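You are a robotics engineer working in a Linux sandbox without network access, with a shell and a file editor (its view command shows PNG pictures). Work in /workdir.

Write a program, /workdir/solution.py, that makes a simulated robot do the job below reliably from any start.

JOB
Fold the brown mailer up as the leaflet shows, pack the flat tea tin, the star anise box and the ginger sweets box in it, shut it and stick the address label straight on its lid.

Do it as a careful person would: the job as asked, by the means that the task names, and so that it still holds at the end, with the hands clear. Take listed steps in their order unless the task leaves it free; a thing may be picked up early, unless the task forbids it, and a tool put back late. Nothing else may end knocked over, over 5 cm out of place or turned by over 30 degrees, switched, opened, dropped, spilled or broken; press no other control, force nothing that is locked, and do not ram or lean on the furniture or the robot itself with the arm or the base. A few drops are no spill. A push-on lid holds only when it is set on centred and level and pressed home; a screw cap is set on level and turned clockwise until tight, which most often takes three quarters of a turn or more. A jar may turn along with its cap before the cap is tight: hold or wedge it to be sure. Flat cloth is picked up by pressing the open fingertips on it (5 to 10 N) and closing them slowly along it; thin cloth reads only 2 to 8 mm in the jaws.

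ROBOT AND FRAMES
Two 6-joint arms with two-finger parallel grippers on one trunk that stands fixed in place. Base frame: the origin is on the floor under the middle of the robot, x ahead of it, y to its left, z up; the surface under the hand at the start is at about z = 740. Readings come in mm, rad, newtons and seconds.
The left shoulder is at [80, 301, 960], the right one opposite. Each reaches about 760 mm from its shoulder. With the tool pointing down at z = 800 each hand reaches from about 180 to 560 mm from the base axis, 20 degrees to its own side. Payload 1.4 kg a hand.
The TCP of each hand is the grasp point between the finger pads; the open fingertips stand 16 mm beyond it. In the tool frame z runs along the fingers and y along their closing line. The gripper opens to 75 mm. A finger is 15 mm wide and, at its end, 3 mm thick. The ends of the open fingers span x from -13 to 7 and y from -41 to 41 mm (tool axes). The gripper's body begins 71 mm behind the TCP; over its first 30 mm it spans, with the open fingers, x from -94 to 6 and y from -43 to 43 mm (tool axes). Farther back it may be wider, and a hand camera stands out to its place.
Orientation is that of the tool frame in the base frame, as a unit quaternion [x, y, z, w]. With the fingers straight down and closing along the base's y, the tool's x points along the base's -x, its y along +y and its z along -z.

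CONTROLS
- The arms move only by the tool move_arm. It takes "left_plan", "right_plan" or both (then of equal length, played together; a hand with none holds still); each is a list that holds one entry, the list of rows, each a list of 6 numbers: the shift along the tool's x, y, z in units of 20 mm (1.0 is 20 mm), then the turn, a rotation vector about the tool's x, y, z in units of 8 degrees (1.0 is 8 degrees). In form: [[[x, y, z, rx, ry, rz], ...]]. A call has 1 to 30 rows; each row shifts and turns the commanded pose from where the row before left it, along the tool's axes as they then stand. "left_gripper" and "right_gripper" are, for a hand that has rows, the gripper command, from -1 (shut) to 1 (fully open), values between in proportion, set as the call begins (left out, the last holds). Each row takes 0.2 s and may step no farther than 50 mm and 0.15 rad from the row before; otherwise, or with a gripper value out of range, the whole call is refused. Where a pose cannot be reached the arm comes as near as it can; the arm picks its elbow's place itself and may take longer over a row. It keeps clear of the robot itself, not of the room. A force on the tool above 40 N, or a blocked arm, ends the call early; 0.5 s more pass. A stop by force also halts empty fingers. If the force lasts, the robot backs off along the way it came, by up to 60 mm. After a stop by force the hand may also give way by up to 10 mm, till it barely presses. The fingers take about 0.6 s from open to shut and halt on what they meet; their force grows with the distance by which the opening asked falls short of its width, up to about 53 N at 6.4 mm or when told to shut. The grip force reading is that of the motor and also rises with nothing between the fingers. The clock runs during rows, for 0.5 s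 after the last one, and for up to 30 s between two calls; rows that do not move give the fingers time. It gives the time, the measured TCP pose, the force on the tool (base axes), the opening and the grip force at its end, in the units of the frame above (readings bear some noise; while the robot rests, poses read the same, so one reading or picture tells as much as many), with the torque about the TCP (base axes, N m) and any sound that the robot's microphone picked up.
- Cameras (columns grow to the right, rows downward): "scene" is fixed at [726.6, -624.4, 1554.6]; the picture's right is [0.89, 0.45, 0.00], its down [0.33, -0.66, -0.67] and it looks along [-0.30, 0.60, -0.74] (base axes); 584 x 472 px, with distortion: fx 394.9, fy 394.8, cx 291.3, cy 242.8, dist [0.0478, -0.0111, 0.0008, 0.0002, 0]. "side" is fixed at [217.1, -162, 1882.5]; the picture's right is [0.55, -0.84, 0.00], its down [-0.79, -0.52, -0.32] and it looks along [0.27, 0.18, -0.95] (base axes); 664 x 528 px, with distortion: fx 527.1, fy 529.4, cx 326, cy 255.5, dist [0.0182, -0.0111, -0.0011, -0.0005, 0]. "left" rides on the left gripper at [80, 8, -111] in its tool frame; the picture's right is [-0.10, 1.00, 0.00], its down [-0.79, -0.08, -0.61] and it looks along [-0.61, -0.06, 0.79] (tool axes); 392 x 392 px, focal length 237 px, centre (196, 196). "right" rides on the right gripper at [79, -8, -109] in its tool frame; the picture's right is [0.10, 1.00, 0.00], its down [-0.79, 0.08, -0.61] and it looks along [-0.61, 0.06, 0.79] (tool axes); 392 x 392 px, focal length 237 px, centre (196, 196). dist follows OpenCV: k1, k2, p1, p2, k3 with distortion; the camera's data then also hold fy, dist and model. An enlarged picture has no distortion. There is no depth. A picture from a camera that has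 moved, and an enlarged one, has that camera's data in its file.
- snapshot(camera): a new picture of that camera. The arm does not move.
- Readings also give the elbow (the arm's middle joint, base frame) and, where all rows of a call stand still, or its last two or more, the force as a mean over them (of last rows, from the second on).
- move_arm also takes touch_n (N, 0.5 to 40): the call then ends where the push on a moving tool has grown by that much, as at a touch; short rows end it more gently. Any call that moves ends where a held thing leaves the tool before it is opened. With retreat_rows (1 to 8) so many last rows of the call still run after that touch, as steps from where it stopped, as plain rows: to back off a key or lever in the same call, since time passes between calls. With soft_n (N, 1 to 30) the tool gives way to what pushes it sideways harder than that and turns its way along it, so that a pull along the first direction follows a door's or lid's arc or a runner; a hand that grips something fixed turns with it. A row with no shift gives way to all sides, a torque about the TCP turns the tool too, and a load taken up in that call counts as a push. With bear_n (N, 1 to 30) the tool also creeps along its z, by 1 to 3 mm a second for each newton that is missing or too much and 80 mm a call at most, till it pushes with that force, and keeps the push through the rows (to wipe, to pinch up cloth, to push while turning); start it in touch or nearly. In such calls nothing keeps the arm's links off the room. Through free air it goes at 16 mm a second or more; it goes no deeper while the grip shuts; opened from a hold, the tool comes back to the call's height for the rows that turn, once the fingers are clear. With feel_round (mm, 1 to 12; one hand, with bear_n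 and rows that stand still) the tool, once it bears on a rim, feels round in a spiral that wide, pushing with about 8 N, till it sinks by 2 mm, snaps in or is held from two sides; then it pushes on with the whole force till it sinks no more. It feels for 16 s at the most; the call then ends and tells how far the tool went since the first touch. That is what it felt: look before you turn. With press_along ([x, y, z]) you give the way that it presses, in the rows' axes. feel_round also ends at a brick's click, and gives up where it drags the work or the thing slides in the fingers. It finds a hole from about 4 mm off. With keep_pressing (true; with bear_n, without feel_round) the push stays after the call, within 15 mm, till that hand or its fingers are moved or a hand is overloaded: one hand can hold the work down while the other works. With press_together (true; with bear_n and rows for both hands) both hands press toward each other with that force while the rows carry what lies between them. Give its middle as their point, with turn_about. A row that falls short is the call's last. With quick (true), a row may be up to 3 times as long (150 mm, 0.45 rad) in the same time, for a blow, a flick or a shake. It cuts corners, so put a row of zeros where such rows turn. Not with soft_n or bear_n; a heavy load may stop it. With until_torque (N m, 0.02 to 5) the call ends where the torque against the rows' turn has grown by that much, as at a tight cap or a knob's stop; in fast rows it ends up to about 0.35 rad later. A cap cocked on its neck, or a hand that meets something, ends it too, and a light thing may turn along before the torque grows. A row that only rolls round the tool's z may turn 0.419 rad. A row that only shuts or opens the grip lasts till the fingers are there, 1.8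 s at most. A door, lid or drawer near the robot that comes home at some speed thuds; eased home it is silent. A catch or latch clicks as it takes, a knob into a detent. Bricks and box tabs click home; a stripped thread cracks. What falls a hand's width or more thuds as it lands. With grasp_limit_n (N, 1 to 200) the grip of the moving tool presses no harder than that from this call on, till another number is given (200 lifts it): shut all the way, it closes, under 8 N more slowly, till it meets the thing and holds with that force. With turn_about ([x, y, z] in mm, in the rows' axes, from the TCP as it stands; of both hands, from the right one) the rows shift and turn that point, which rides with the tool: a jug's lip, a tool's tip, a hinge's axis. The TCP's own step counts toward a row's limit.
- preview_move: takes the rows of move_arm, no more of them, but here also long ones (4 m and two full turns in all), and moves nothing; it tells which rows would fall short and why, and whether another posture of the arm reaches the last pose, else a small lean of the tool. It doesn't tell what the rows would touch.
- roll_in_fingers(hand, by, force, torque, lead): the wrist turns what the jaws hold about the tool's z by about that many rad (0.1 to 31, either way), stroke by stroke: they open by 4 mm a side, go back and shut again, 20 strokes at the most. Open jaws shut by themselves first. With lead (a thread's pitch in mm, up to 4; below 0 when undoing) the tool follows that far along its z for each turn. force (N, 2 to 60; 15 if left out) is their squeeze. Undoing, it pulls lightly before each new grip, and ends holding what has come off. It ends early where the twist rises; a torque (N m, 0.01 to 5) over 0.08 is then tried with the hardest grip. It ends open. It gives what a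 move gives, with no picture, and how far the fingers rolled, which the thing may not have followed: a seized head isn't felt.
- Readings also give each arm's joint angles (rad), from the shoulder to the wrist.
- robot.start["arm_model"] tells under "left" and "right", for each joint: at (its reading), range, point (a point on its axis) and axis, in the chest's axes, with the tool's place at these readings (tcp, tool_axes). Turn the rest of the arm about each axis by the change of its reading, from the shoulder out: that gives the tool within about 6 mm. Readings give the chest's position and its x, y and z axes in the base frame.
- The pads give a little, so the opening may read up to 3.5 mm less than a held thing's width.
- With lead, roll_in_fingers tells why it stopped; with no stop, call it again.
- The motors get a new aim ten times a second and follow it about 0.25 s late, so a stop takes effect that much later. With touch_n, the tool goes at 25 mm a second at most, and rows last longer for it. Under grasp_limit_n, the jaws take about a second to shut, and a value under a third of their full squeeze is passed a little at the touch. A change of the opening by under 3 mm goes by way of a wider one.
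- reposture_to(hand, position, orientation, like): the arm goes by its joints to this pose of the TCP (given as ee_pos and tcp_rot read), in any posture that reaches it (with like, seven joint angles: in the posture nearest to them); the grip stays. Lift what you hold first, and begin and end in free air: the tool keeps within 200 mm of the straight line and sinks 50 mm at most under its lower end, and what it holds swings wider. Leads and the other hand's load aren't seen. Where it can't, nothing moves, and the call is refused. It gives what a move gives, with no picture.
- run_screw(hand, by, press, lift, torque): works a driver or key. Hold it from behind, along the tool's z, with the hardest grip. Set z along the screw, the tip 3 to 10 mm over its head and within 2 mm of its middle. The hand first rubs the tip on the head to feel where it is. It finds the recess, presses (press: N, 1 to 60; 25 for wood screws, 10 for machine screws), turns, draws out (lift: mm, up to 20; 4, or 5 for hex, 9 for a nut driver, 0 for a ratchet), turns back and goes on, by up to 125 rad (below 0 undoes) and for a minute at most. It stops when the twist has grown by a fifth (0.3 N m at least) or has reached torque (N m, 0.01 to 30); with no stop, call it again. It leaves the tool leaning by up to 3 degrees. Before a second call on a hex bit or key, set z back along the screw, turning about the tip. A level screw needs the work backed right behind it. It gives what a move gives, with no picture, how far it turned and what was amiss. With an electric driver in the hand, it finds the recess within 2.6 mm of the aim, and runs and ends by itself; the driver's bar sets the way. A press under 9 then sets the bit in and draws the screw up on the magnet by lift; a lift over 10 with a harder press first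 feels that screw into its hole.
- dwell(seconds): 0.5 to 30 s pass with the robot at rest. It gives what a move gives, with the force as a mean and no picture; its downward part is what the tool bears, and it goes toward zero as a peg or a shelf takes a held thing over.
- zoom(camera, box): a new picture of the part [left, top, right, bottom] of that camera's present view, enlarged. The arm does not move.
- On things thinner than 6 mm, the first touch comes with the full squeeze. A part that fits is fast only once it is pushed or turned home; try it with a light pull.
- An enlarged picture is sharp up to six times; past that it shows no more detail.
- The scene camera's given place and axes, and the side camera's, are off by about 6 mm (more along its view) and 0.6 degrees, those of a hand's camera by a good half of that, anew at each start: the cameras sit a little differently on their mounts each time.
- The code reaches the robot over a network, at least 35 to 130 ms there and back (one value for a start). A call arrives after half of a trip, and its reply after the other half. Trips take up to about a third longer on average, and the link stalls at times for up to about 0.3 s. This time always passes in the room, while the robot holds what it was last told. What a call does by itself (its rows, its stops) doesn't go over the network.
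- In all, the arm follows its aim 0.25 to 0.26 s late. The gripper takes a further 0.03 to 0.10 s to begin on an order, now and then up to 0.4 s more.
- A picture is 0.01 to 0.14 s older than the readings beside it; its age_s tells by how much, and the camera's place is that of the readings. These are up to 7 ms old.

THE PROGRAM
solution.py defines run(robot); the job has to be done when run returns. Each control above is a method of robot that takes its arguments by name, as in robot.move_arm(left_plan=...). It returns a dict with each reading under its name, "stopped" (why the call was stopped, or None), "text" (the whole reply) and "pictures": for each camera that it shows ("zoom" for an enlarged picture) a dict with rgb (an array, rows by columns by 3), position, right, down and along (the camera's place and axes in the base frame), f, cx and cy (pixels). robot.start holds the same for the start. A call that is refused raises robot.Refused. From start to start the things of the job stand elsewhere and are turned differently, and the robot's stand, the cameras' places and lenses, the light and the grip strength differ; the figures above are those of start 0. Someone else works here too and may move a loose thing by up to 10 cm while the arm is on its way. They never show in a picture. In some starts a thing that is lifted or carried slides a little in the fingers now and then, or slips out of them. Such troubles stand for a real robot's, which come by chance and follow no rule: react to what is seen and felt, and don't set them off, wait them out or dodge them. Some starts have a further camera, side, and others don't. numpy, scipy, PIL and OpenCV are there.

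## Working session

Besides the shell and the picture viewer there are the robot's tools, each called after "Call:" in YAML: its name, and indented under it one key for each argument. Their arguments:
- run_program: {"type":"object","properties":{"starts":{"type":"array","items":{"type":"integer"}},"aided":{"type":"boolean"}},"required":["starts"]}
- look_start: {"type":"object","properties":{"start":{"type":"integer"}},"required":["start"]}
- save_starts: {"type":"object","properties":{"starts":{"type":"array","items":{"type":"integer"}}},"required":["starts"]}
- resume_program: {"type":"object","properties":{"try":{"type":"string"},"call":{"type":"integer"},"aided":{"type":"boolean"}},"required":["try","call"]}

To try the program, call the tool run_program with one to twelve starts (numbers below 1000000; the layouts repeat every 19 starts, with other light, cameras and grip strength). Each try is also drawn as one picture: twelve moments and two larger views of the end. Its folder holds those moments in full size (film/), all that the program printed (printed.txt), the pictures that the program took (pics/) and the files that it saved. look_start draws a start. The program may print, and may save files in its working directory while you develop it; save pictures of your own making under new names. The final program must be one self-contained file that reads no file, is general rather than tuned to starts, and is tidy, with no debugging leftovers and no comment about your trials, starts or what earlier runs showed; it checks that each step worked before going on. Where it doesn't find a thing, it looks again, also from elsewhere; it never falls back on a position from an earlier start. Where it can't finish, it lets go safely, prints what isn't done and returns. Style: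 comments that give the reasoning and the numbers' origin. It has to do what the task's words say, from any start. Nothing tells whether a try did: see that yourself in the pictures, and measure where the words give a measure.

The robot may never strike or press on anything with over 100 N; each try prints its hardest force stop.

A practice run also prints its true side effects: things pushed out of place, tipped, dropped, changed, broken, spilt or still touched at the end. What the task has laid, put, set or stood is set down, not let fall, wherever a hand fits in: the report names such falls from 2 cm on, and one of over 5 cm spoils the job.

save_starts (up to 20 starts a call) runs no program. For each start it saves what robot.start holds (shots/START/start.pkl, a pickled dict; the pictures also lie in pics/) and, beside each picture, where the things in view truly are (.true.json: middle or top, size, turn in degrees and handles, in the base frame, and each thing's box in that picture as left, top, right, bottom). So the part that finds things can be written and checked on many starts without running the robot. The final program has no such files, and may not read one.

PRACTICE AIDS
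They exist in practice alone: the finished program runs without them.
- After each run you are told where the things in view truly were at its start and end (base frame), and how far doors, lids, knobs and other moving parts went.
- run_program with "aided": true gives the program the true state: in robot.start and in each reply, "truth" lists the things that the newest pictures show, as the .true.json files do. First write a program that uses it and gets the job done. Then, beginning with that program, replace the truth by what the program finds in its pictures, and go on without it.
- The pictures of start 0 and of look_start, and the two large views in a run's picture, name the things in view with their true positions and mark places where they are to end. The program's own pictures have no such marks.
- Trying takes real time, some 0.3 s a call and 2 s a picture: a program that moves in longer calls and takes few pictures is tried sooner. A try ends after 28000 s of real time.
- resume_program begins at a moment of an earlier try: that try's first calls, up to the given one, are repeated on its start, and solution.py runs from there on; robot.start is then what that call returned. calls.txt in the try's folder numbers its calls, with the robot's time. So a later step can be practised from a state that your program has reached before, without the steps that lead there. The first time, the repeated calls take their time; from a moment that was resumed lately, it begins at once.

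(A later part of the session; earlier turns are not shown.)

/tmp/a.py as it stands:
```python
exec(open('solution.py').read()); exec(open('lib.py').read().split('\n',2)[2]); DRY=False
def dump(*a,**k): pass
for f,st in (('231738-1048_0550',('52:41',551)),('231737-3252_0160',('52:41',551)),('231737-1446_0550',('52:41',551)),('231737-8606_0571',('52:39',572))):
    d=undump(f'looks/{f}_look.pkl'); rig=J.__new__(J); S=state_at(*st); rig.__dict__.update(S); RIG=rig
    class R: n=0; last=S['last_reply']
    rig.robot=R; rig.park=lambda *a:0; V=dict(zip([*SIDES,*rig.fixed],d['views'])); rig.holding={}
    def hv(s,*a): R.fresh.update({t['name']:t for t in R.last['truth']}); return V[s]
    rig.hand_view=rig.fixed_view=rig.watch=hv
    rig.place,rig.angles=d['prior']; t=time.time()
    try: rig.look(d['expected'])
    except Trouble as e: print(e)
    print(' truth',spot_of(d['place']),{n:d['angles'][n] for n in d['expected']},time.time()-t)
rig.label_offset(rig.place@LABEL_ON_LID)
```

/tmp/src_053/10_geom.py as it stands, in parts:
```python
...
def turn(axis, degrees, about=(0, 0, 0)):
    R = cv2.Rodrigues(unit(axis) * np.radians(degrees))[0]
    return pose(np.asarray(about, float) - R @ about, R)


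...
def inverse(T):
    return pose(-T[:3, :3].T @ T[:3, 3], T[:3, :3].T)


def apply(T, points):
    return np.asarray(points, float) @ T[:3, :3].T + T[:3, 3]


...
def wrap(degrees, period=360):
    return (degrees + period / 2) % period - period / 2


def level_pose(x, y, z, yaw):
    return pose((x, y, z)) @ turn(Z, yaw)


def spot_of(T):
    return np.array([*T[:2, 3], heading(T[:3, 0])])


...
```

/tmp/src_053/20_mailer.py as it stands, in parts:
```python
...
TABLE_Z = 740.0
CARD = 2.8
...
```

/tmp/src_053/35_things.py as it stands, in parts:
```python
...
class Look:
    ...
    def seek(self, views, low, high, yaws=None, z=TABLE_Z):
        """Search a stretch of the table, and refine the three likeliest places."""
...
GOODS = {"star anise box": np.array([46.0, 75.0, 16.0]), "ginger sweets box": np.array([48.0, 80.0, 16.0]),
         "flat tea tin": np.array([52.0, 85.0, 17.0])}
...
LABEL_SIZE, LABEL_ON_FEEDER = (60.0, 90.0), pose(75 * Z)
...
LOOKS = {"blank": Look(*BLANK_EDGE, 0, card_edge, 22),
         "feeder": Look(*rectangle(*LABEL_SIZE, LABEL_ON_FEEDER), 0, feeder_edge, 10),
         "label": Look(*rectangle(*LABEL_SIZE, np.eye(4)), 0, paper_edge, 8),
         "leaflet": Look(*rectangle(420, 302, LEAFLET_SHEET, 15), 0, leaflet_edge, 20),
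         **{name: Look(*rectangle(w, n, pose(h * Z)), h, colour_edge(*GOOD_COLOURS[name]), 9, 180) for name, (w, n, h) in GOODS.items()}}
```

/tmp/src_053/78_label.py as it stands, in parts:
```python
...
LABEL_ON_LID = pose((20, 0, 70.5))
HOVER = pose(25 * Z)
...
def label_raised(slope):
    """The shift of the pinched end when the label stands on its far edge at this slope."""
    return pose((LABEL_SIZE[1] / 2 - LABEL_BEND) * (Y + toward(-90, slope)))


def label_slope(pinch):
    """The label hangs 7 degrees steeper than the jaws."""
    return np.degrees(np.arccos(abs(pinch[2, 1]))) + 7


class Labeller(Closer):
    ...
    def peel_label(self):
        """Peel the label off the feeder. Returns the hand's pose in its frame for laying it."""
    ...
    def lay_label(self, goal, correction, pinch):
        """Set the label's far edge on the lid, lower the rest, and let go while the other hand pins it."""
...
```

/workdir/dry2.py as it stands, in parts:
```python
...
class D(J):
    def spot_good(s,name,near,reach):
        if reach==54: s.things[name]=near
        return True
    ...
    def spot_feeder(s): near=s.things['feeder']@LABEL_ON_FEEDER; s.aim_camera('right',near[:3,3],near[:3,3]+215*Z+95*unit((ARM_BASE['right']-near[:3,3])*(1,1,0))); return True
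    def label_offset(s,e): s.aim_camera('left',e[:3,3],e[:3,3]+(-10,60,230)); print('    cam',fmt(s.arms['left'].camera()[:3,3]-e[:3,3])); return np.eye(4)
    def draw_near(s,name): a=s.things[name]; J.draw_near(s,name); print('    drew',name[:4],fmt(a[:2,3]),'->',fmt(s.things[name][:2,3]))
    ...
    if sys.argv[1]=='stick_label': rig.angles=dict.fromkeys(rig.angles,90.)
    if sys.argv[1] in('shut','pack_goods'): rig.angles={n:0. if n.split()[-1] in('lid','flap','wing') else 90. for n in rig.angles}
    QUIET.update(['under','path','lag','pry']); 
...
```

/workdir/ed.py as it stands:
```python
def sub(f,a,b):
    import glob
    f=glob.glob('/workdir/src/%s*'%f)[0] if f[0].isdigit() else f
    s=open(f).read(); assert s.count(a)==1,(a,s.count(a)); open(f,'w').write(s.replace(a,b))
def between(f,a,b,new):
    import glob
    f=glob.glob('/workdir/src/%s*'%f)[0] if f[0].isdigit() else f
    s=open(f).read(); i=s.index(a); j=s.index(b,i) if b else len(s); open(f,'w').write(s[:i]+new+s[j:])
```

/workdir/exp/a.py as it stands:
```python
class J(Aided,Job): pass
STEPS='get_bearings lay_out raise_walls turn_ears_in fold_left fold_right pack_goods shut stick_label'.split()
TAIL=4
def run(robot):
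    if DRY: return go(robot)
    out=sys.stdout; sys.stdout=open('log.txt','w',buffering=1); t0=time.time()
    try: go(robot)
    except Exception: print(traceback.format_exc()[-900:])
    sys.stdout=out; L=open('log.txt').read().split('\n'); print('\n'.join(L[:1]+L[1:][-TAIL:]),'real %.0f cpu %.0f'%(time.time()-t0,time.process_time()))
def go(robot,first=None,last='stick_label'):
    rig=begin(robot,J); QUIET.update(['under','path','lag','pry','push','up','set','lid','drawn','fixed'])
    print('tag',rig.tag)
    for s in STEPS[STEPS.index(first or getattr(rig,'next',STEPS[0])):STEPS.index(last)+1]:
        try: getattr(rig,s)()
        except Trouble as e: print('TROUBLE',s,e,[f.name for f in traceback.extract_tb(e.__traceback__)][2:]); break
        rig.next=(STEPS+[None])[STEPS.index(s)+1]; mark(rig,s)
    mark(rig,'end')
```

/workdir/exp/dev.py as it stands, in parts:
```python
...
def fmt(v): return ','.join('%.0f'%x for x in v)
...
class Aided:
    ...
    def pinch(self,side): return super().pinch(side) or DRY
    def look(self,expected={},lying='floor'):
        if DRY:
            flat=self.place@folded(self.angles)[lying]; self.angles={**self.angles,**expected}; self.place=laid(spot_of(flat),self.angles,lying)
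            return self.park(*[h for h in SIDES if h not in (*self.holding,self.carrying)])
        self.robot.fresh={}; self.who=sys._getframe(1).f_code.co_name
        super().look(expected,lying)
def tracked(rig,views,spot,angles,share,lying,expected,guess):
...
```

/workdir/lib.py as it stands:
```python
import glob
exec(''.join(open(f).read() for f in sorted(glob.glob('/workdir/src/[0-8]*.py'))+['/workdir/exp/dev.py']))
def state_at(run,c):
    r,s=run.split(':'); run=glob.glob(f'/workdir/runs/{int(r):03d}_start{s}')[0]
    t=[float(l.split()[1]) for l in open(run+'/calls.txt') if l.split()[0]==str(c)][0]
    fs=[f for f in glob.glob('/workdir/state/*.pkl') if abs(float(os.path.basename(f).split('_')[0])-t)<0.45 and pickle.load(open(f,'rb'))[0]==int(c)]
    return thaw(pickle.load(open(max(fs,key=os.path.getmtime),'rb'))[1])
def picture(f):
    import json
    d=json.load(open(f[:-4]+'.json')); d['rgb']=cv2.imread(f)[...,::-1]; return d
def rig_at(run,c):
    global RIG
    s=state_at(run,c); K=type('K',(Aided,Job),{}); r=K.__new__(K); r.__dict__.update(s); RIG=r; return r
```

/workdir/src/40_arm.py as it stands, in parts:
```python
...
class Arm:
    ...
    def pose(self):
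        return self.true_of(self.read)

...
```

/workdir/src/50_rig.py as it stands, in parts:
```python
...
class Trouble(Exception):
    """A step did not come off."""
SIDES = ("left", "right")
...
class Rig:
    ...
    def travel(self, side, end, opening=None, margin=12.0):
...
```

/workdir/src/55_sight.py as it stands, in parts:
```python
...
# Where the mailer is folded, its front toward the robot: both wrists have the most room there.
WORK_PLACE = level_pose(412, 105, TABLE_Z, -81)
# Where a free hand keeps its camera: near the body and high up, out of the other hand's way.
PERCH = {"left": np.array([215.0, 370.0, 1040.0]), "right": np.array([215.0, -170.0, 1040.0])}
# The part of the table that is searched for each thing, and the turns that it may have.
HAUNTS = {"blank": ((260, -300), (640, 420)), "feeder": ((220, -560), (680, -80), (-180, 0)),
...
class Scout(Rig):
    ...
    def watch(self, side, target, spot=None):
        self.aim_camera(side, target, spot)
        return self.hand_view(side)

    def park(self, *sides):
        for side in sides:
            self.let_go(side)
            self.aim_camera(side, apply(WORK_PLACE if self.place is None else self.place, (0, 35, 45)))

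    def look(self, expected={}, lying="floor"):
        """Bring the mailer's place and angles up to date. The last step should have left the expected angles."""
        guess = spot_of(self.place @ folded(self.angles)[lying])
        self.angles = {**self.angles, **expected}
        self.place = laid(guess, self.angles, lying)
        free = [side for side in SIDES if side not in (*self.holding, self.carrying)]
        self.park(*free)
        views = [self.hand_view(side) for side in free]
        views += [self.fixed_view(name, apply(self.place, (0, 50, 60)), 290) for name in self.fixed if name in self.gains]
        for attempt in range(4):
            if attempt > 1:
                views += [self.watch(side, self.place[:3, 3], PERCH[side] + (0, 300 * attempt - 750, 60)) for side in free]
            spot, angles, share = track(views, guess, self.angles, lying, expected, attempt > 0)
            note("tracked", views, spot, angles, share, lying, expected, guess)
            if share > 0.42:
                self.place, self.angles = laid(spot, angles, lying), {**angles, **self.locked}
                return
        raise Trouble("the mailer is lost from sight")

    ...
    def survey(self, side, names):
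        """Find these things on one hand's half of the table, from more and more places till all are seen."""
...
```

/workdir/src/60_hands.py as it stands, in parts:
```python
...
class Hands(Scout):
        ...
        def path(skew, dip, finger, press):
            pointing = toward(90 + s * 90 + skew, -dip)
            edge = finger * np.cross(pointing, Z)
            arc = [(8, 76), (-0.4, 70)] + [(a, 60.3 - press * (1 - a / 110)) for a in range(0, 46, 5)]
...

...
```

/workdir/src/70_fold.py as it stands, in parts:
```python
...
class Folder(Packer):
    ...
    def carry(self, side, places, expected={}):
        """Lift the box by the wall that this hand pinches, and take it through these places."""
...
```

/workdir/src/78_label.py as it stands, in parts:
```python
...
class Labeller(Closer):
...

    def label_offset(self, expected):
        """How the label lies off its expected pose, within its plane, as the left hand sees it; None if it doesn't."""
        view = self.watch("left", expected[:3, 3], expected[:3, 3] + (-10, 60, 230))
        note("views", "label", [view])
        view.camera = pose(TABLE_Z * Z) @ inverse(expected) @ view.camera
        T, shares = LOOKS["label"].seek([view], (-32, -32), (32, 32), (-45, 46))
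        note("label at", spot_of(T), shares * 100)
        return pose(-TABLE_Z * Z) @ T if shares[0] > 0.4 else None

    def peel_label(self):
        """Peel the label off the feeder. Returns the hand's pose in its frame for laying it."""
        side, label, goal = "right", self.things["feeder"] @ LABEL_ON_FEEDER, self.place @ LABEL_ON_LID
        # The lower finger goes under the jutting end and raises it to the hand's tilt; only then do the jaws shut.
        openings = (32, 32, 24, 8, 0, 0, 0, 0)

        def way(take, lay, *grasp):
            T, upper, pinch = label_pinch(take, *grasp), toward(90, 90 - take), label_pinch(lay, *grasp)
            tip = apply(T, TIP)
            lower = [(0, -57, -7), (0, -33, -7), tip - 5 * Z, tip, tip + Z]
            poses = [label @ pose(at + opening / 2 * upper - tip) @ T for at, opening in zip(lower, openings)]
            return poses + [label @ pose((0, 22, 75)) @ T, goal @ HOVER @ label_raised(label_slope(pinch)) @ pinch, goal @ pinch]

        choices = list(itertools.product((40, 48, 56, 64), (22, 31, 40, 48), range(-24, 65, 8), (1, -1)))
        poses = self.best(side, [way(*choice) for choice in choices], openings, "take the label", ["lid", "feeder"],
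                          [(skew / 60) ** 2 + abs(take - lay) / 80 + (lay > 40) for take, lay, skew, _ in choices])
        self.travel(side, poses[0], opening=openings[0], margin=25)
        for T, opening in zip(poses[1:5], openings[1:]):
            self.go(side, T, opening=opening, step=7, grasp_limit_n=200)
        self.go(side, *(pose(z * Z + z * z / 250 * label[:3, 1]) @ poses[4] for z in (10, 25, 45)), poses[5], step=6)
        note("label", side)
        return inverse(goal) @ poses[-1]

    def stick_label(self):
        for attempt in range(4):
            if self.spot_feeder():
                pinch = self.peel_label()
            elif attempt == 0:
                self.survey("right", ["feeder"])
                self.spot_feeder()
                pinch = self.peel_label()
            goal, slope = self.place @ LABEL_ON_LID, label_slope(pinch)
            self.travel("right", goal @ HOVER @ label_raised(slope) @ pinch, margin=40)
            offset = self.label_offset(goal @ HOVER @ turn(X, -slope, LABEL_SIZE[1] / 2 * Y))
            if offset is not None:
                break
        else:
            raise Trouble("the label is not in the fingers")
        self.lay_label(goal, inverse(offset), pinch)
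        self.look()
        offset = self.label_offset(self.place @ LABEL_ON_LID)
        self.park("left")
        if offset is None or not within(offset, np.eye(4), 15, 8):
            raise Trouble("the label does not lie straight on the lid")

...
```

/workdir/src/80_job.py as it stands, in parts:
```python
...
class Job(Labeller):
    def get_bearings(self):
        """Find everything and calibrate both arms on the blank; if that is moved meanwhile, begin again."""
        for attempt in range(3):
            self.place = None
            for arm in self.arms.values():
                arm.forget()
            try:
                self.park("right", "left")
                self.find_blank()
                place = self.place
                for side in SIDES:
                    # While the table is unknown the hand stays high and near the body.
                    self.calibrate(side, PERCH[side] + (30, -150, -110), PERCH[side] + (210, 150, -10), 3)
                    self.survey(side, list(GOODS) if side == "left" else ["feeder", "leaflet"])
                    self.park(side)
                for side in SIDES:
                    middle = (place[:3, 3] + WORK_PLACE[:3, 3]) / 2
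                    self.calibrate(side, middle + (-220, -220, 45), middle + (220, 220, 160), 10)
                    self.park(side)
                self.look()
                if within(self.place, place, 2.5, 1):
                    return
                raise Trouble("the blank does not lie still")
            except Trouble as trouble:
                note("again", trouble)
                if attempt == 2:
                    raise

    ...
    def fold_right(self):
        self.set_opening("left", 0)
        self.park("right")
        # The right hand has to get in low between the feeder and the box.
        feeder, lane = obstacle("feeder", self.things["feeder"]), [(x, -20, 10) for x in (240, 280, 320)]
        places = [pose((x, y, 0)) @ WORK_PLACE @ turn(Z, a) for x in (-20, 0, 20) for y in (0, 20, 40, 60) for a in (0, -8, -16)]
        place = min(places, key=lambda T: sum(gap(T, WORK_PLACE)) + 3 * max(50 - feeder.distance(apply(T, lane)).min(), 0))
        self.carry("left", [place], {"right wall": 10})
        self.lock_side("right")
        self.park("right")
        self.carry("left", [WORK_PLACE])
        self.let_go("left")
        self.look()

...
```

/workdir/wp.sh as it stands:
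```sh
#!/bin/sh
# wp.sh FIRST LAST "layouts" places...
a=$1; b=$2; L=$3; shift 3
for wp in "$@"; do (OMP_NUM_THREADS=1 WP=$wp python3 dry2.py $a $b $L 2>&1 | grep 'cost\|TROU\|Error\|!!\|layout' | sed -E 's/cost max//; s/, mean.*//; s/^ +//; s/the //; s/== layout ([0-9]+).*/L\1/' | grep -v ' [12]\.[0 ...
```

```bash
cd /workdir && PYTHONPATH=. python3 - <<'E'
from ed import *
sub('dry2.py',"if sys.argv[1] in('shut','pack_goods'): ","if sys.argv[1] in('shut','pack_goods'): rig.locked={'left wall':90.}; ")
sub('80','self.carry("left", [WORK_PLACE])','self.carry("left", [PACK_PLACE])')
sub('55','''WORK_PLACE = level_pose(412, 105, TABLE_Z, -81)
''','''WORK_PLACE = level_pose(412, 105, TABLE_Z, -81)
# Where it is packed and shut: turned a little farther, so that the left hand reaches over the open lid.
PACK_PLACE = level_pose(399, 105, TABLE_Z, -73)
''')
E
cat >> lib.py <<'E'
def pics_of(run):
    r,s=run.split(':'); d=glob.glob(f'/workdir/runs/{int(r):03d}_start{s}')[0]
    C=[int(l.split()[0]) for l in open(d+'/calls.txt') if l.split()[-1] in('snapshot','zoom')]
    F=[f for f in sorted(glob.glob(d+'/pics/*.png')) if '/000_' not in f]; return dict(zip(C[::-1],F[::-1]))
class Pic:
    def __init__(s,f): s.f=f
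    def snapshot(s,camera): return {'pictures':{camera:picture(s.f)}}
E
cat > /tmp/t.py <<'E'
exec(open('lib.py').read()); import re
OLD={"ginger sweets box": (29, 0, CARD), "star anise box": (-30, 0, CARD), "flat tea tin": (0, 0, CARD + 16)}
def note(l,*a):
    if l=='found': e=spot_of(inverse(G)@a[1]); e[2]=wrap(e[2],180); print(' ',a[0][:4],fmt(e),'sh %.2f'%a[2][0],end=';')
for s in (38,40,41,47,50,56):
    run=f'54:{s}'; P=pics_of(run); L=[int(x) for x in re.findall(r'#(\d+) look pack',open(f'runs/054_start{s}/log.txt').read())]
    cs=[max(c for c in P if c<l-3) for l in sorted(set(L))]
    if s==47: cs=[432]
    for c,name in zip(cs,OLD):
        r=rig_at(run,c-1); r.robot=Pic(P[c]); G=r.place@pose(OLD[name]); r.spot_good(name,G,54)
        if name[0]=='g':
            for other in list(OLD)[1:]: r.spot_good(other,G,54)
    print()
E
python3 /tmp/t.py; ./mk.sh exp/a.py;  ./wp.sh shut stick_label "1 6 14 3 5" 399,105,740,-73
```

```text
  ging -0,1,1 sh 0.48;  star 60,-81,51 sh 0.00;  flat 60,-81,55 sh 0.00;  star 1,-2,-1 sh 0.54;  flat -1,-4,-1 sh 0.51;
  ging -3,-1,0 sh 0.57;  star 60,-82,51 sh 0.00;  flat 60,-82,55 sh 0.00;  star -3,0,-0 sh 0.65;  flat -3,-6,-1 sh 0.56;
  ging 2,2,0 sh 0.52;  star 60,-82,51 sh 0.00;  flat 60,-82,55 sh 0.00;  star 4,0,-0 sh 0.67;  flat 4,-4,0 sh 0.57;
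  ging -1,1,0 sh 0.46;  star 59,-82,50 sh 0.00;  flat 59,-82,54 sh 0.00;
  ging 0,-0,-0 sh 0.54;  star 61,-81,52 sh 0.00;  flat 38,-27,-64 sh 0.00;  star -2,2,-1 sh 0.56;  flat -3,-4,0 sh 0.41;
  ging -3,-4,0 sh 0.53;  star 58,-83,50 sh 0.00;  flat 58,-83,53 sh 0.00;  star 1,-0,1 sh 0.62;  flat -1,2,-0 sh 0.55;
399,105,740,-73: L1;r take label  8.9 at 0;L6;L14;L3;L5;
```

```bash
cd /workdir && PYTHONPATH=. python3 - <<'E'
from ed import *
between('78','    def label_offset(','    def peel_label','''    def label_offset(self, expected):
        """How the label lies off its expected pose, within its plane, as the left hand sees it; None if it doesn't."""
        for viewpoint in ((-10, 60, 230), (-70, 130, 270)):
            view = self.watch("left", expected[:3, 3], expected[:3, 3] + viewpoint)
            note("views", "label", [view])
            view.camera = pose(TABLE_Z * Z) @ inverse(expected) @ view.camera
            T, shares = LOOKS["label"].seek([view], (-32, -32), (32, 32), (-45, 46))
            note("label at", spot_of(T), shares * 100)
            if shares[0] > 0.4:
                return pose(-TABLE_Z * Z) @ T
        return None

''')
between('78','    def stick_label(','        self.look()\n        offset = self.label_offset(self.place','''    def fetch_label(self):
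        """Bring the label over the lid. Returns the hand's pose in its frame, and how it has shifted in the fingers."""
        if not self.spot_feeder():
            self.survey("right", ["feeder"])
            self.spot_feeder()
        for _ in range(4):
            pinch = self.peel_label()
            self.look(busy="right")
            hover, slope = self.place @ LABEL_ON_LID @ HOVER, label_slope(pinch)
            self.travel("right", hover @ label_raised(slope) @ pinch, margin=40)
            offset = self.label_offset(hover @ turn(X, -slope, LABEL_SIZE[1] / 2 * Y))
            if offset is not None:
                return pinch, offset
            self.park("left")
            if not self.spot_feeder():
                break
        raise Trouble("the label is not in the fingers")

    def stick_label(self):
        pinch, offset = self.fetch_label()
        self.lay_label(self.place @ LABEL_ON_LID, inverse(offset), pinch)
''')
sub('55','def look(self, expected={}, lying="floor"):','def look(self, expected={}, lying="floor", busy=None):')
sub('55','(*self.holding, self.carrying)','(*self.holding, busy)')
sub('65','''                    self.look()
''','''                    self.look(busy=side)
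''')
sub('exp/dev.py',"def look(self,expected={},lying='floor'):","def look(self,expected={},lying='floor',busy=None):")
sub('exp/dev.py','(*self.holding,self.carrying)','(*self.holding,busy)')
sub('exp/dev.py','super().look(expected,lying)','super().look(expected,lying,busy)')
E
./mk.sh exp/a.py; ./wp.sh lay_out stick_label "0 18" 412,105,740,-81
cat > jumps.py <<'E'
"""jumps.py runs... : things that moved while no hand was near; slides in the fingers"""
import sys; exec(open('lib.py').read())
idx={}
for f in glob.glob('state/*.pkl'): idx.setdefault(round(float(os.path.basename(f).split('_')[0])),[]).append(f)
for d in sys.argv[1:]:
    last={}; out=[]; tag=open(d+'/log.txt').readline(); t1=os.path.getmtime(d+'/calls.txt'); rel={}
    for l in open(d+'/calls.txt'):
        w=l.split()
        if w[-1] not in('move_arm','dwell'): continue
        t=float(w[1]); fs=[f for k in(-1,0,1) for f in idx.get(round(t)+k,[]) if abs(float(os.path.basename(f).split('_')[0])-t)<.45 and t1-5000<os.path.getmtime(f)<t1+5]
        S=[s for n,s in (pickle.load(open(f,'rb')) for f in fs) if n==int(w[0])]
        if len(S)!=1: continue
        r=S[0]['last_reply']
        for th in r.get('truth',[]):
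            n=th['name']
            if n.startswith('brown mailer '): continue
            c=np.array(th['centre'],float); near=min(np.linalg.norm(c-r[h+'_ee_pos']) for h in SIDES)<(230 if 'brown' in n else 45)
            if n in last and np.linalg.norm(c-last[n][0])>8 and not near and not last[n][1]: out.append(f'#{last[n][2]}-{w[0]} {n[:9]} {fmt(c-last[n][0])}')
            last[n]=c,near,w[0]
            if n in GOODS and near and abs(r['left_opening']-GOODS[n][0]+1)<3:
                p=Rotation.from_quat(r['left_tcp_rot']).inv().apply(c-r['left_ee_pos'])
                if n in rel and np.linalg.norm(p-rel[n])>7: out.append(f'#{w[0]} slide {n[:4]} {fmt(p-rel[n])}')
                rel[n]=p
            else: rel.pop(n,None)
    print(d[5:],'; '.join(out)[:400])
E
python3 jumps.py runs/054_* runs/052_*
```

```text
412,105,740,-81: L0;l fold flap  3.4 at 0;l set star anise box down  3.4 at 0;L18;l fold flap  3.4 at 0;l set star anise box down  3.4 at 0;
054_start38 
054_start40 
054_start41 
054_start42 
054_start43 
054_start47 
054_start50 
054_start56 
052_start39 
052_start41 
052_start45 
052_start47 
052_start49 
052_start50 
052_start56 
```

Call:
run_program:
  starts: [58,61,63,64,65,67,68,70,71,72,73,74]
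  aided: true

```text
start 58: the program ran to its end; ended at 1225 s after 536 calls; force stops 1, the hardest at 40 N; side effects: none; picture: runs/055_start58/film.png
truly, at the start (base frame, mm): brown mailer middle [340.0, 54.0, 741.0], turned -105.0 degrees; flat tea tin middle [249.0, 297.0, 748.0], turned 73.0 degrees; brown mailer inside top [343.0, 53.0, 743.0], turned -105.0 degrees; star anise box middle [394.0, 399.0, 748.0], turned 59.0 degrees; ginger sweets box middle [534.0, 285.0, 748.0], turned 117.0 degrees; address label middle [299.0, -366.0, 815.0], turned -94.0 degrees; brown mailer right outer wall middle [307.0, -69.0, 741.0], turned to -0.0 degrees (shut 90.0, open 0.0); brown mailer right front ear middle [221.0, -34.0, 741.0], turned to -0.0 degrees (shut 90.0, open 0.0); brown mailer right wall top middle [297.0, -106.0, 741.0], turned to 0.0 degrees (shut 90.0, open 0.0); brown mailer right inner wall middle [288.0, -142.0, 741.0], turned to 0.0 degrees (shut 90.0, open 0.0); brown mailer front wall middle [250.0, 78.0, 741.0], turned to 0.0 degrees (shut 90.0, open 0.0); brown mailer right back ear middle [399.0, -82.0, 741.0], turned to 0.0 degrees (shut 90.0, open 0.0); brown mailer left front ear middle [280.0, 190.0, 741.0], turned to -0.0 degrees (shut 90.0, open 0.0); brown mailer left inner wall middle [392.0, 251.0, 741.0], turned to 0.0 degrees (shut 90.0, open 0.0); brown mailer left wall top middle [382.0, 215.0, 741.0], turned to 0.0 degrees (shut 90.0, open 0.0); brown mailer back wall middle [430.0, 31.0, 741.0], turned to -0.0 degrees (shut 90.0, open 0.0)
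truly, at the end (base frame, mm): brown mailer middle [403.0, 122.0, 741.0], turned -73.0 degrees; flat tea tin middle [411.0, 91.0, 751.0], turned 107.0 degrees; brown mailer inside top [406.0, 124.0, 743.0], turned -73.0 degrees; star anise box middle [394.0, 152.0, 751.0], turned 106.0 degrees; ginger sweets box middle [401.0, 125.0, 768.0], turned 106.0 degrees; address label middle [299.0, -366.0, 815.0], turned -94.0 degrees; brown mailer left lid wing middle [375.0, 201.0, 825.0], turned to 88.4 degrees (shut 90.0, open 0.0); brown mailer tuck flap middle [347.0, 106.0, 863.0], turned to 72.4 degrees (shut 90.0, open 0.0); brown mailer left wall top middle [377.0, 209.0, 811.0], turned to 80.8 degrees (shut 90.0, open 0.0); brown mailer right lid wing middle [423.0, 42.0, 825.0], turned to 88.4 degrees (shut 90.0, open 0.0); brown mailer left front ear middle [345.0, 199.0, 775.0], turned to 89.5 degrees (shut 90.0, open 0.0); brown mailer right wall top middle [428.0, 36.0, 811.0], turned to 80.6 degrees (shut 90.0, open 0.0); brown mailer left outer wall middle [376.0, 212.0, 776.0], turned to 89.7 degrees (shut 90.0, open 0.0); brown mailer left inner wall middle [378.0, 205.0, 778.0], turned to 98.5 degrees (shut 90.0, open 0.0); brown mailer lid middle [414.0, 126.0, 846.0], turned to 51.1 degrees (shut 90.0, open 0.0); brown mailer right front ear middle [397.0, 27.0, 775.0], turned to 89.5 degrees (shut 90.0, open 0.0)
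truly, parts that move: brown mailer right outer wall turns from 90 (shut) to 0 (open) degrees: -0 at the start, -0.1 to 90.4 on the way, 89.7 at the end; brown mailer right front ear turns from 90 (shut) to 0 (open) degrees: -0 at the start, -17.5 to 147.7 on the way, 89.5 at the end; brown mailer right wall top turns from 90 (shut) to 0 (open) degrees: 0 at the start, 0 to 98.6 on the way, 80.6 at the end; brown mailer right inner wall turns from 90 (shut) to 0 (open) degrees: 0 at the start, 0 to 109.7 on the way, 98.8 at the end; brown mailer front wall turns from 90 (shut) to 0 (open) degrees: 0 at the start, 0 to 144.3 on the way, 89.3 at the end; brown mailer right back ear turns from 90 (shut) to 0 (open) degrees: 0 at the start, -21.6 to 142.7 on the way, 89.7 at the end; brown mailer left front ear turns from 90 (shut) to 0 (open) degrees: -0 at the start, -17.5 to 148.5 on the way, 89.5 at the end; brown mailer left inner wall turns from 90 (shut) to 0 (open) degrees: 0 at the start, -0.1 to 110.7 on the way, 98.5 at the end
tag 232059-4370
    r hold the front wall cost max 80.3 at 1, mean 79.2
TROUBLE shut the right hand has no room to hold the front wall ['ensure', 'close_lid', 'grip_front', 'best', 'checked']
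#536 == end t=1224: box 403,122,741 y-73 back=91 flap=72 front=89 LBear=90 LFear=90 Lliner=98 Lrim=81 Lwall=90 Lwing=88 lid=51 RBear=90 RFear=90 Rliner=99 Rrim=81 Rwall=90 Rwing=88
 real 1583 cpu 161

start 61: the program ran to its end; ended at 1021 s after 435 calls; force stops 9, the hardest at 45 N; side effects: parcel front is still touched; picture: runs/055_start61/film.png
truly, at the start (base frame, mm): brown mailer middle [428.0, 95.0, 741.0], turned -82.0 degrees; flat tea tin middle [436.0, 382.0, 748.0], turned 7.0 degrees; brown mailer inside top [432.0, 95.0, 743.0], turned -82.0 degrees; star anise box middle [437.0, 534.0, 748.0], turned -7.0 degrees; ginger sweets box middle [537.0, 342.0, 748.0], turned -10.0 degrees; address label middle [394.0, -283.0, 815.0], turned -84.0 degrees; brown mailer right front ear middle [353.0, -33.0, 741.0], turned to -0.0 degrees (shut 90.0, open 0.0); brown mailer front wall middle [336.0, 82.0, 741.0], turned to 0.0 degrees (shut 90.0, open 0.0); brown mailer right outer wall middle [446.0, -32.0, 741.0], turned to -0.0 degrees (shut 90.0, open 0.0); brown mailer right wall top middle [451.0, -70.0, 741.0], turned to 0.0 degrees (shut 90.0, open 0.0); brown mailer right inner wall middle [456.0, -107.0, 741.0], turned to 0.0 degrees (shut 90.0, open 0.0); brown mailer left front ear middle [322.0, 198.0, 741.0], turned to -0.0 degrees (shut 90.0, open 0.0); brown mailer right back ear middle [535.0, -8.0, 741.0], turned to 0.0 degrees (shut 90.0, open 0.0); brown mailer left outer wall middle [411.0, 222.0, 741.0], turned to -0.0 degrees (shut 90.0, open 0.0); brown mailer back wall middle [521.0, 107.0, 741.0], turned to -0.0 degrees (shut 90.0, open 0.0); label feeder middle [432.0, -278.0, 777.0], turned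 -84.0 degrees
truly, at the end (base frame, mm): brown mailer middle [392.0, 107.0, 741.0], turned -80.0 degrees; flat tea tin middle [322.0, 443.0, 748.0], turned 116.0 degrees; brown mailer inside top [396.0, 108.0, 743.0], turned -80.0 degrees; star anise box middle [437.0, 534.0, 748.0], turned -7.0 degrees; ginger sweets box middle [522.0, 382.0, 748.0], turned -80.0 degrees; address label middle [394.0, -283.0, 815.0], turned -84.0 degrees; brown mailer front wall middle [334.0, 97.0, 776.0], turned to 89.9 degrees (shut 90.0, open 0.0); brown mailer right front ear middle [376.0, 12.0, 775.0], turned to 86.9 degrees (shut 90.0, open 0.0); brown mailer right back ear middle [445.0, 22.0, 778.0], turned to 83.3 degrees (shut 90.0, open 0.0); brown mailer right outer wall middle [415.0, -18.0, 747.0], turned to 8.8 degrees (shut 90.0, open 0.0); brown mailer back wall middle [454.0, 118.0, 776.0], turned to 83.0 degrees (shut 90.0, open 0.0); brown mailer left front ear middle [344.0, 190.0, 775.0], turned to 89.5 degrees (shut 90.0, open 0.0); brown mailer right wall top middle [421.0, -55.0, 753.0], turned to 0.7 degrees (shut 90.0, open 0.0); brown mailer lid middle [462.0, 120.0, 867.0], turned to 3.7 degrees (shut 90.0, open 0.0); brown mailer left inner wall middle [373.0, 214.0, 815.0], turned to 73.8 degrees (shut 90.0, open 0.0); brown mailer left back ear middle [412.0, 205.0, 778.0], turned to 83.1 degrees (shut 90.0, open 0.0)
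truly, parts that move: brown mailer right front ear turns from 90 (shut) to 0 (open) degrees: -0 at the start, -12.3 to 147.3 on the way, 86.9 at the end; brown mailer front wall turns from 90 (shut) to 0 (open) degrees: 0 at the start, 0 to 142.3 on the way, 89.9 at the end; brown mailer right outer wall turns from 90 (shut) to 0 (open) degrees: -0 at the start, -0 to 12.7 on the way, 8.8 at the end; brown mailer right wall top turns from 90 (shut) to 0 (open) degrees: 0 at the start, 0 to 1.2 on the way, 0.7 at the end; brown mailer right inner wall turns from 90 (shut) to 0 (open) degrees: 0 at the start, 0 to 1 on the way, 0.9 at the end; brown mailer left front ear turns from 90 (shut) to 0 (open) degrees: -0 at the start, -12.3 to 154.2 on the way, 89.5 at the end; brown mailer right back ear turns from 90 (shut) to 0 (open) degrees: 0 at the start, -22.5 to 142.5 on the way, 83.3 at the end; brown mailer left outer wall turns from 90 (shut) to 0 (open) degrees: -0 at the start, -0 to 90.4 on the way, 67.7 at the end
tag 232059-9135
#434 look roll_l: 406,110,-80 sh 66 ERR -3,-0,0 back=81 Lwall=51 Lrim=63 Lliner=43/74
TROUBLE fold_left the left liner's tabs did not click into their slots ['lock_side']
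#435 == end t=1022: box 392,107,741 y-80 back=83 front=90 LBear=83 LFear=90 Lliner=74 Lrim=35 Lwall=68 Lwing=11 lid=4 RBear=83 RFear=87 Rwall=9
 real 1385 cpu 132

start 63: the program ran to its end; ended at 1311 s after 588 calls; force stops 1, the hardest at 41 N; side effects: none; picture: runs/055_start63/film.png
truly, at the start (base frame, mm): brown mailer middle [403.0, -96.0, 741.0], turned -89.0 degrees; flat tea tin middle [365.0, 266.0, 748.0], turned -105.0 degrees; brown mailer inside top [407.0, -96.0, 743.0], turned -89.0 degrees; star anise box middle [488.0, 184.0, 748.0], turned -97.0 degrees; ginger sweets box middle [514.0, 320.0, 748.0], turned -96.0 degrees; address label middle [457.0, -408.0, 815.0], turned -60.0 degrees; label feeder middle [489.0, -389.0, 777.0], turned -60.0 degrees; brown mailer right inner wall middle [404.0, -299.0, 741.0], turned to 0.0 degrees (shut 90.0, open 0.0); brown mailer right wall top middle [404.0, -262.0, 741.0], turned to 0.0 degrees (shut 90.0, open 0.0); brown mailer right front ear middle [312.0, -213.0, 741.0], turned to -0.0 degrees (shut 90.0, open 0.0); brown mailer right outer wall middle [404.0, -224.0, 741.0], turned to -0.0 degrees (shut 90.0, open 0.0); brown mailer right back ear middle [496.0, -212.0, 741.0], turned to 0.0 degrees (shut 90.0, open 0.0); brown mailer left inner wall middle [401.0, 107.0, 741.0], turned to 0.0 degrees (shut 90.0, open 0.0)
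truly, at the end (base frame, mm): brown mailer middle [393.0, 83.0, 741.0], turned -72.0 degrees; flat tea tin middle [398.0, 52.0, 751.0], turned -73.0 degrees; brown mailer inside top [397.0, 84.0, 743.0], turned -72.0 degrees; star anise box middle [380.0, 113.0, 751.0], turned -73.0 degrees; ginger sweets box middle [390.0, 85.0, 768.0], turned -73.0 degrees; address label middle [407.0, 61.0, 810.0], turned -72.0 degrees; brown mailer left wall top middle [366.0, 169.0, 811.0], turned to 81.0 degrees (shut 90.0, open 0.0); brown mailer left front ear middle [334.0, 159.0, 775.0], turned to 89.5 degrees (shut 90.0, open 0.0); brown mailer left lid wing middle [369.0, 162.0, 782.0], turned to 89.2 degrees (shut 90.0, open 0.0); brown mailer left outer wall middle [365.0, 172.0, 776.0], turned to 89.7 degrees (shut 90.0, open 0.0); brown mailer left inner wall middle [367.0, 165.0, 778.0], turned to 98.3 degrees (shut 90.0, open 0.0); brown mailer right wall top middle [420.0, -3.0, 811.0], turned to 81.3 degrees (shut 90.0, open 0.0); brown mailer left back ear middle [396.0, 178.0, 774.0], turned to 89.5 degrees (shut 90.0, open 0.0); brown mailer right front ear middle [389.0, -13.0, 775.0], turned to 89.5 degrees (shut 90.0, open 0.0); brown mailer lid middle [393.0, 83.0, 808.0], turned to 91.2 degrees (shut 90.0, open 0.0); brown mailer right lid wing middle [419.0, 5.0, 782.0], turned to 89.2 degrees (shut 90.0, open 0.0)
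truly, parts that move: brown mailer right inner wall turns from 90 (shut) to 0 (open) degrees: 0 at the start, 0 to 109.2 on the way, 98.1 at the end; brown mailer right wall top turns from 90 (shut) to 0 (open) degrees: 0 at the start, 0 to 98.2 on the way, 81.3 at the end; brown mailer right front ear turns from 90 (shut) to 0 (open) degrees: -0 at the start, -16 to 148.4 on the way, 89.5 at the end; brown mailer right outer wall turns from 90 (shut) to 0 (open) degrees: -0 at the start, -0 to 90.4 on the way, 89.7 at the end; brown mailer right back ear turns from 90 (shut) to 0 (open) degrees: 0 at the start, -24.8 to 145.7 on the way, 89.5 at the end; brown mailer left inner wall turns from 90 (shut) to 0 (open) degrees: 0 at the start, 0 to 110.1 on the way, 98.3 at the end; brown mailer front wall turns from 90 (shut) to 0 (open) degrees: 0 at the start, 0 to 143.7 on the way, 89.2 at the end; brown mailer left front ear turns from 90 (shut) to 0 (open) degrees: -0 at the start, -16 to 149 on the way, 89.5 at the end
tag 232059-3791
    label at [ 5.3  6.9 -0.1] [100.]
#587 == stick_label t=1310: box 393,83,741 y-72 flap=88
#588 == end t=1311: box 393,83,741 y-72 back=91 flap=88 front=89 LBear=90 LFear=90 Lliner=98 Lrim=81 Lwall=90 Lwing=89 lid=91 RBear=90 RFear=90 Rliner=98 Rrim=81 Rwall=90 Rwing=89
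 real 1656 cpu 169

start 64: the program ran to its end; ended at 849 s after 308 calls; force stops 0; side effects: parcel front is still touched; picture: runs/055_start64/film.png
truly, at the start (base frame, mm): brown mailer middle [458.0, 29.0, 741.0], turned -120.0 degrees; flat tea tin middle [430.0, 321.0, 748.0], turned -175.0 degrees; brown mailer inside top [461.0, 27.0, 743.0], turned -120.0 degrees; star anise box middle [531.0, 455.0, 748.0], turned 111.0 degrees; ginger sweets box middle [657.0, 446.0, 748.0], turned -27.0 degrees; address label middle [507.0, -356.0, 815.0], turned -69.0 degrees; brown mailer right front ear middle [320.0, -25.0, 741.0], turned to -0.0 degrees (shut 90.0, open 0.0); brown mailer right wall top middle [375.0, -114.0, 741.0], turned to 0.0 degrees (shut 90.0, open 0.0); brown mailer right outer wall middle [394.0, -81.0, 741.0], turned to -0.0 degrees (shut 90.0, open 0.0); brown mailer right inner wall middle [356.0, -146.0, 741.0], turned to 0.0 degrees (shut 90.0, open 0.0); brown mailer front wall middle [377.0, 76.0, 741.0], turned to 0.0 degrees (shut 90.0, open 0.0); brown mailer right back ear middle [479.0, -118.0, 741.0], turned to 0.0 degrees (shut 90.0, open 0.0); brown mailer left front ear middle [437.0, 176.0, 741.0], turned to -0.0 degrees (shut 90.0, open 0.0); brown mailer back wall middle [539.0, -18.0, 741.0], turned to -0.0 degrees (shut 90.0, open 0.0); brown mailer left outer wall middle [522.0, 140.0, 741.0], turned to -0.0 degrees (shut 90.0, open 0.0); brown mailer left wall top middle [541.0, 173.0, 741.0], turned to 0.0 degrees (shut 90.0, open 0.0)
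truly, at the end (base frame, mm): brown mailer middle [408.0, 96.0, 742.0], turned -82.0 degrees; flat tea tin middle [338.0, 436.0, 748.0], turned -63.0 degrees; brown mailer inside top [412.0, 97.0, 743.0], turned -82.0 degrees; star anise box middle [531.0, 455.0, 748.0], turned 111.0 degrees; ginger sweets box middle [657.0, 446.0, 748.0], turned -27.0 degrees; address label middle [507.0, -356.0, 815.0], turned -69.0 degrees; brown mailer front wall middle [350.0, 88.0, 776.0], turned to 90.1 degrees (shut 90.0, open 0.0); brown mailer right front ear middle [389.0, 2.0, 775.0], turned to 89.0 degrees (shut 90.0, open 0.0); brown mailer right outer wall middle [427.0, -30.0, 749.0], turned to 12.3 degrees (shut 90.0, open 0.0); brown mailer right back ear middle [463.0, 10.0, 780.0], turned to 81.8 degrees (shut 90.0, open 0.0); brown mailer back wall middle [475.0, 106.0, 775.0], turned to 76.3 degrees (shut 90.0, open 0.0); brown mailer left front ear middle [363.0, 182.0, 775.0], turned to 87.5 degrees (shut 90.0, open 0.0); brown mailer right wall top middle [432.0, -66.0, 757.0], turned to 0.9 degrees (shut 90.0, open 0.0); brown mailer left back ear middle [436.0, 194.0, 780.0], turned to 84.5 degrees (shut 90.0, open 0.0); brown mailer lid middle [496.0, 109.0, 864.0], turned to 0.1 degrees (shut 90.0, open 0.0); brown mailer right inner wall middle [437.0, -102.0, 766.0], turned to 0.9 degrees (shut 90.0, open 0.0)
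truly, parts that move: brown mailer right front ear turns from 90 (shut) to 0 (open) degrees: -0 at the start, -13.7 to 151.2 on the way, 89 at the end; brown mailer right wall top turns from 90 (shut) to 0 (open) degrees: 0 at the start, 0 to 1.2 on the way, 0.9 at the end; brown mailer right outer wall turns from 90 (shut) to 0 (open) degrees: -0 at the start, -0.2 to 12.9 on the way, 12.3 at the end; brown mailer right inner wall turns from 90 (shut) to 0 (open) degrees: 0 at the start, 0 to 1.1 on the way, 0.9 at the end; brown mailer front wall turns from 90 (shut) to 0 (open) degrees: 0 at the start, 0 to 142.9 on the way, 90.1 at the end; brown mailer right back ear turns from 90 (shut) to 0 (open) degrees: 0 at the start, -23.7 to 140.9 on the way, 81.8 at the end; brown mailer left front ear turns from 90 (shut) to 0 (open) degrees: -0 at the start, -13.7 to 148.3 on the way, 87.5 at the end; brown mailer back wall turns from 90 (shut) to 0 (open) degrees: -0 at the start, -0.4 to 106.3 on the way, 76.3 at the end
tag 232059-4971
#307 look crease: 411,101,-82 sh 79 LFear=-0/88
TROUBLE turn_ears_in the left front ear would not stay folded ['fold_ears', 'ensure']
#308 == end t=849: box 408,96,742 y-82 back=76 front=90 LBear=84 LFear=88 Lwing=16 RBear=82 RFear=89 Rwall=12
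 real 997 cpu 112

start 65: the program ran to its end; ended at 1315 s after 574 calls; force stops 0; side effects: none; picture: runs/055_start65/film.png
truly, at the start (base frame, mm): brown mailer middle [456.0, -79.0, 741.0], turned -116.0 degrees; flat tea tin middle [448.0, 245.0, 748.0], turned -2.0 degrees; brown mailer inside top [459.0, -80.0, 743.0], turned -116.0 degrees; star anise box middle [548.0, 341.0, 748.0], turned 79.0 degrees; ginger sweets box middle [558.0, 229.0, 748.0], turned 142.0 degrees; address label middle [444.0, -363.0, 815.0], turned -108.0 degrees; brown mailer right front ear middle [322.0, -144.0, 741.0], turned to -0.0 degrees (shut 90.0, open 0.0); brown mailer front wall middle [372.0, -38.0, 741.0], turned to 0.0 degrees (shut 90.0, open 0.0); brown mailer right outer wall middle [400.0, -194.0, 741.0], turned to -0.0 degrees (shut 90.0, open 0.0); brown mailer right wall top middle [384.0, -228.0, 741.0], turned to 0.0 degrees (shut 90.0, open 0.0); brown mailer right inner wall middle [368.0, -262.0, 741.0], turned to 0.0 degrees (shut 90.0, open 0.0); brown mailer right back ear middle [489.0, -223.0, 741.0], turned to 0.0 degrees (shut 90.0, open 0.0); brown mailer left front ear middle [423.0, 66.0, 741.0], turned to -0.0 degrees (shut 90.0, open 0.0); brown mailer back wall middle [540.0, -119.0, 741.0], turned to -0.0 degrees (shut 90.0, open 0.0); brown mailer left outer wall middle [511.0, 37.0, 741.0], turned to -0.0 degrees (shut 90.0, open 0.0); label feeder middle [481.0, -375.0, 777.0], turned -108.0 degrees
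truly, at the end (base frame, mm): brown mailer middle [380.0, 108.0, 741.0], turned -72.0 degrees; flat tea tin middle [387.0, 79.0, 751.0], turned -71.0 degrees; brown mailer inside top [383.0, 109.0, 743.0], turned -72.0 degrees; star anise box middle [369.0, 142.0, 751.0], turned 109.0 degrees; ginger sweets box middle [378.0, 114.0, 768.0], turned 108.0 degrees; address label middle [385.0, 87.0, 810.0], turned -72.0 degrees; brown mailer left wall top middle [352.0, 193.0, 811.0], turned to 78.4 degrees (shut 90.0, open 0.0); brown mailer left front ear middle [321.0, 183.0, 775.0], turned to 89.5 degrees (shut 90.0, open 0.0); brown mailer left lid wing middle [355.0, 186.0, 783.0], turned to 89.2 degrees (shut 90.0, open 0.0); brown mailer left outer wall middle [351.0, 197.0, 776.0], turned to 89.7 degrees (shut 90.0, open 0.0); brown mailer left inner wall middle [353.0, 190.0, 778.0], turned to 100.9 degrees (shut 90.0, open 0.0); brown mailer right wall top middle [407.0, 22.0, 811.0], turned to 80.2 degrees (shut 90.0, open 0.0); brown mailer left back ear middle [382.0, 203.0, 774.0], turned to 89.5 degrees (shut 90.0, open 0.0); brown mailer right front ear middle [376.0, 12.0, 775.0], turned to 89.5 degrees (shut 90.0, open 0.0); brown mailer lid middle [380.0, 108.0, 808.0], turned to 91.1 degrees (shut 90.0, open 0.0); brown mailer right lid wing middle [406.0, 30.0, 783.0], turned to 89.2 degrees (shut 90.0, open 0.0)
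truly, parts that move: brown mailer right front ear turns from 90 (shut) to 0 (open) degrees: -0 at the start, -13.6 to 145.2 on the way, 89.5 at the end; brown mailer front wall turns from 90 (shut) to 0 (open) degrees: 0 at the start, 0 to 142.9 on the way, 89.1 at the end; brown mailer right outer wall turns from 90 (shut) to 0 (open) degrees: -0 at the start, -0 to 90.4 on the way, 89.7 at the end; brown mailer right wall top turns from 90 (shut) to 0 (open) degrees: 0 at the start, 0 to 89.7 on the way, 80.2 at the end; brown mailer right inner wall turns from 90 (shut) to 0 (open) degrees: 0 at the start, 0 to 109.6 on the way, 99.2 at the end; brown mailer right back ear turns from 90 (shut) to 0 (open) degrees: 0 at the start, -21.5 to 144.8 on the way, 89.5 at the end; brown mailer left front ear turns from 90 (shut) to 0 (open) degrees: -0 at the start, -13.6 to 150.9 on the way, 89.5 at the end; brown mailer back wall turns from 90 (shut) to 0 (open) degrees: -0 at the start, -0.4 to 106.5 on the way, 91.1 at the end
tag 232059-3235
    label at [ 1.3 -0.7 -0.1] [100.]
#573 == stick_label t=1314: box 380,108,741 y-72
#574 == end t=1315: box 380,108,741 y-72 back=91 flap=88 front=89 LBear=90 LFear=90 Lliner=101 Lrim=78 Lwall=90 Lwing=89 lid=91 RBear=90 RFear=90 Rliner=99 Rrim=80 Rwall=90 Rwing=89
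 real 1675 cpu 167

start 67: the program ran to its end; ended at 302 s after 140 calls; force stops 0; side effects: parcel lid is still touched; picture: runs/055_start67/film.png
truly, at the start (base frame, mm): brown mailer middle [408.0, 74.0, 741.0], turned -109.0 degrees; flat tea tin middle [385.0, 384.0, 748.0], turned -34.0 degrees; brown mailer inside top [412.0, 73.0, 743.0], turned -109.0 degrees; star anise box middle [574.0, 407.0, 748.0], turned 133.0 degrees; ginger sweets box middle [701.0, 406.0, 748.0], turned -62.0 degrees; address label middle [501.0, -246.0, 815.0], turned -93.0 degrees; brown mailer right front ear middle [283.0, -7.0, 741.0], turned to -0.0 degrees (shut 90.0, open 0.0); brown mailer right outer wall middle [367.0, -47.0, 741.0], turned to -0.0 degrees (shut 90.0, open 0.0); brown mailer right wall top middle [355.0, -83.0, 741.0], turned to 0.0 degrees (shut 90.0, open 0.0); brown mailer right inner wall middle [343.0, -118.0, 741.0], turned to 0.0 degrees (shut 90.0, open 0.0); brown mailer front wall middle [319.0, 104.0, 741.0], turned to 0.0 degrees (shut 90.0, open 0.0); brown mailer right back ear middle [458.0, -66.0, 741.0], turned to 0.0 degrees (shut 90.0, open 0.0); brown mailer back wall middle [496.0, 44.0, 741.0], turned to -0.0 degrees (shut 90.0, open 0.0); brown mailer left front ear middle [358.0, 214.0, 741.0], turned to -0.0 degrees (shut 90.0, open 0.0); brown mailer right lid wing middle [549.0, -88.0, 741.0], turned to 0.0 degrees (shut 90.0, open 0.0); brown mailer left outer wall middle [449.0, 195.0, 741.0], turned to -0.0 degrees (shut 90.0, open 0.0)
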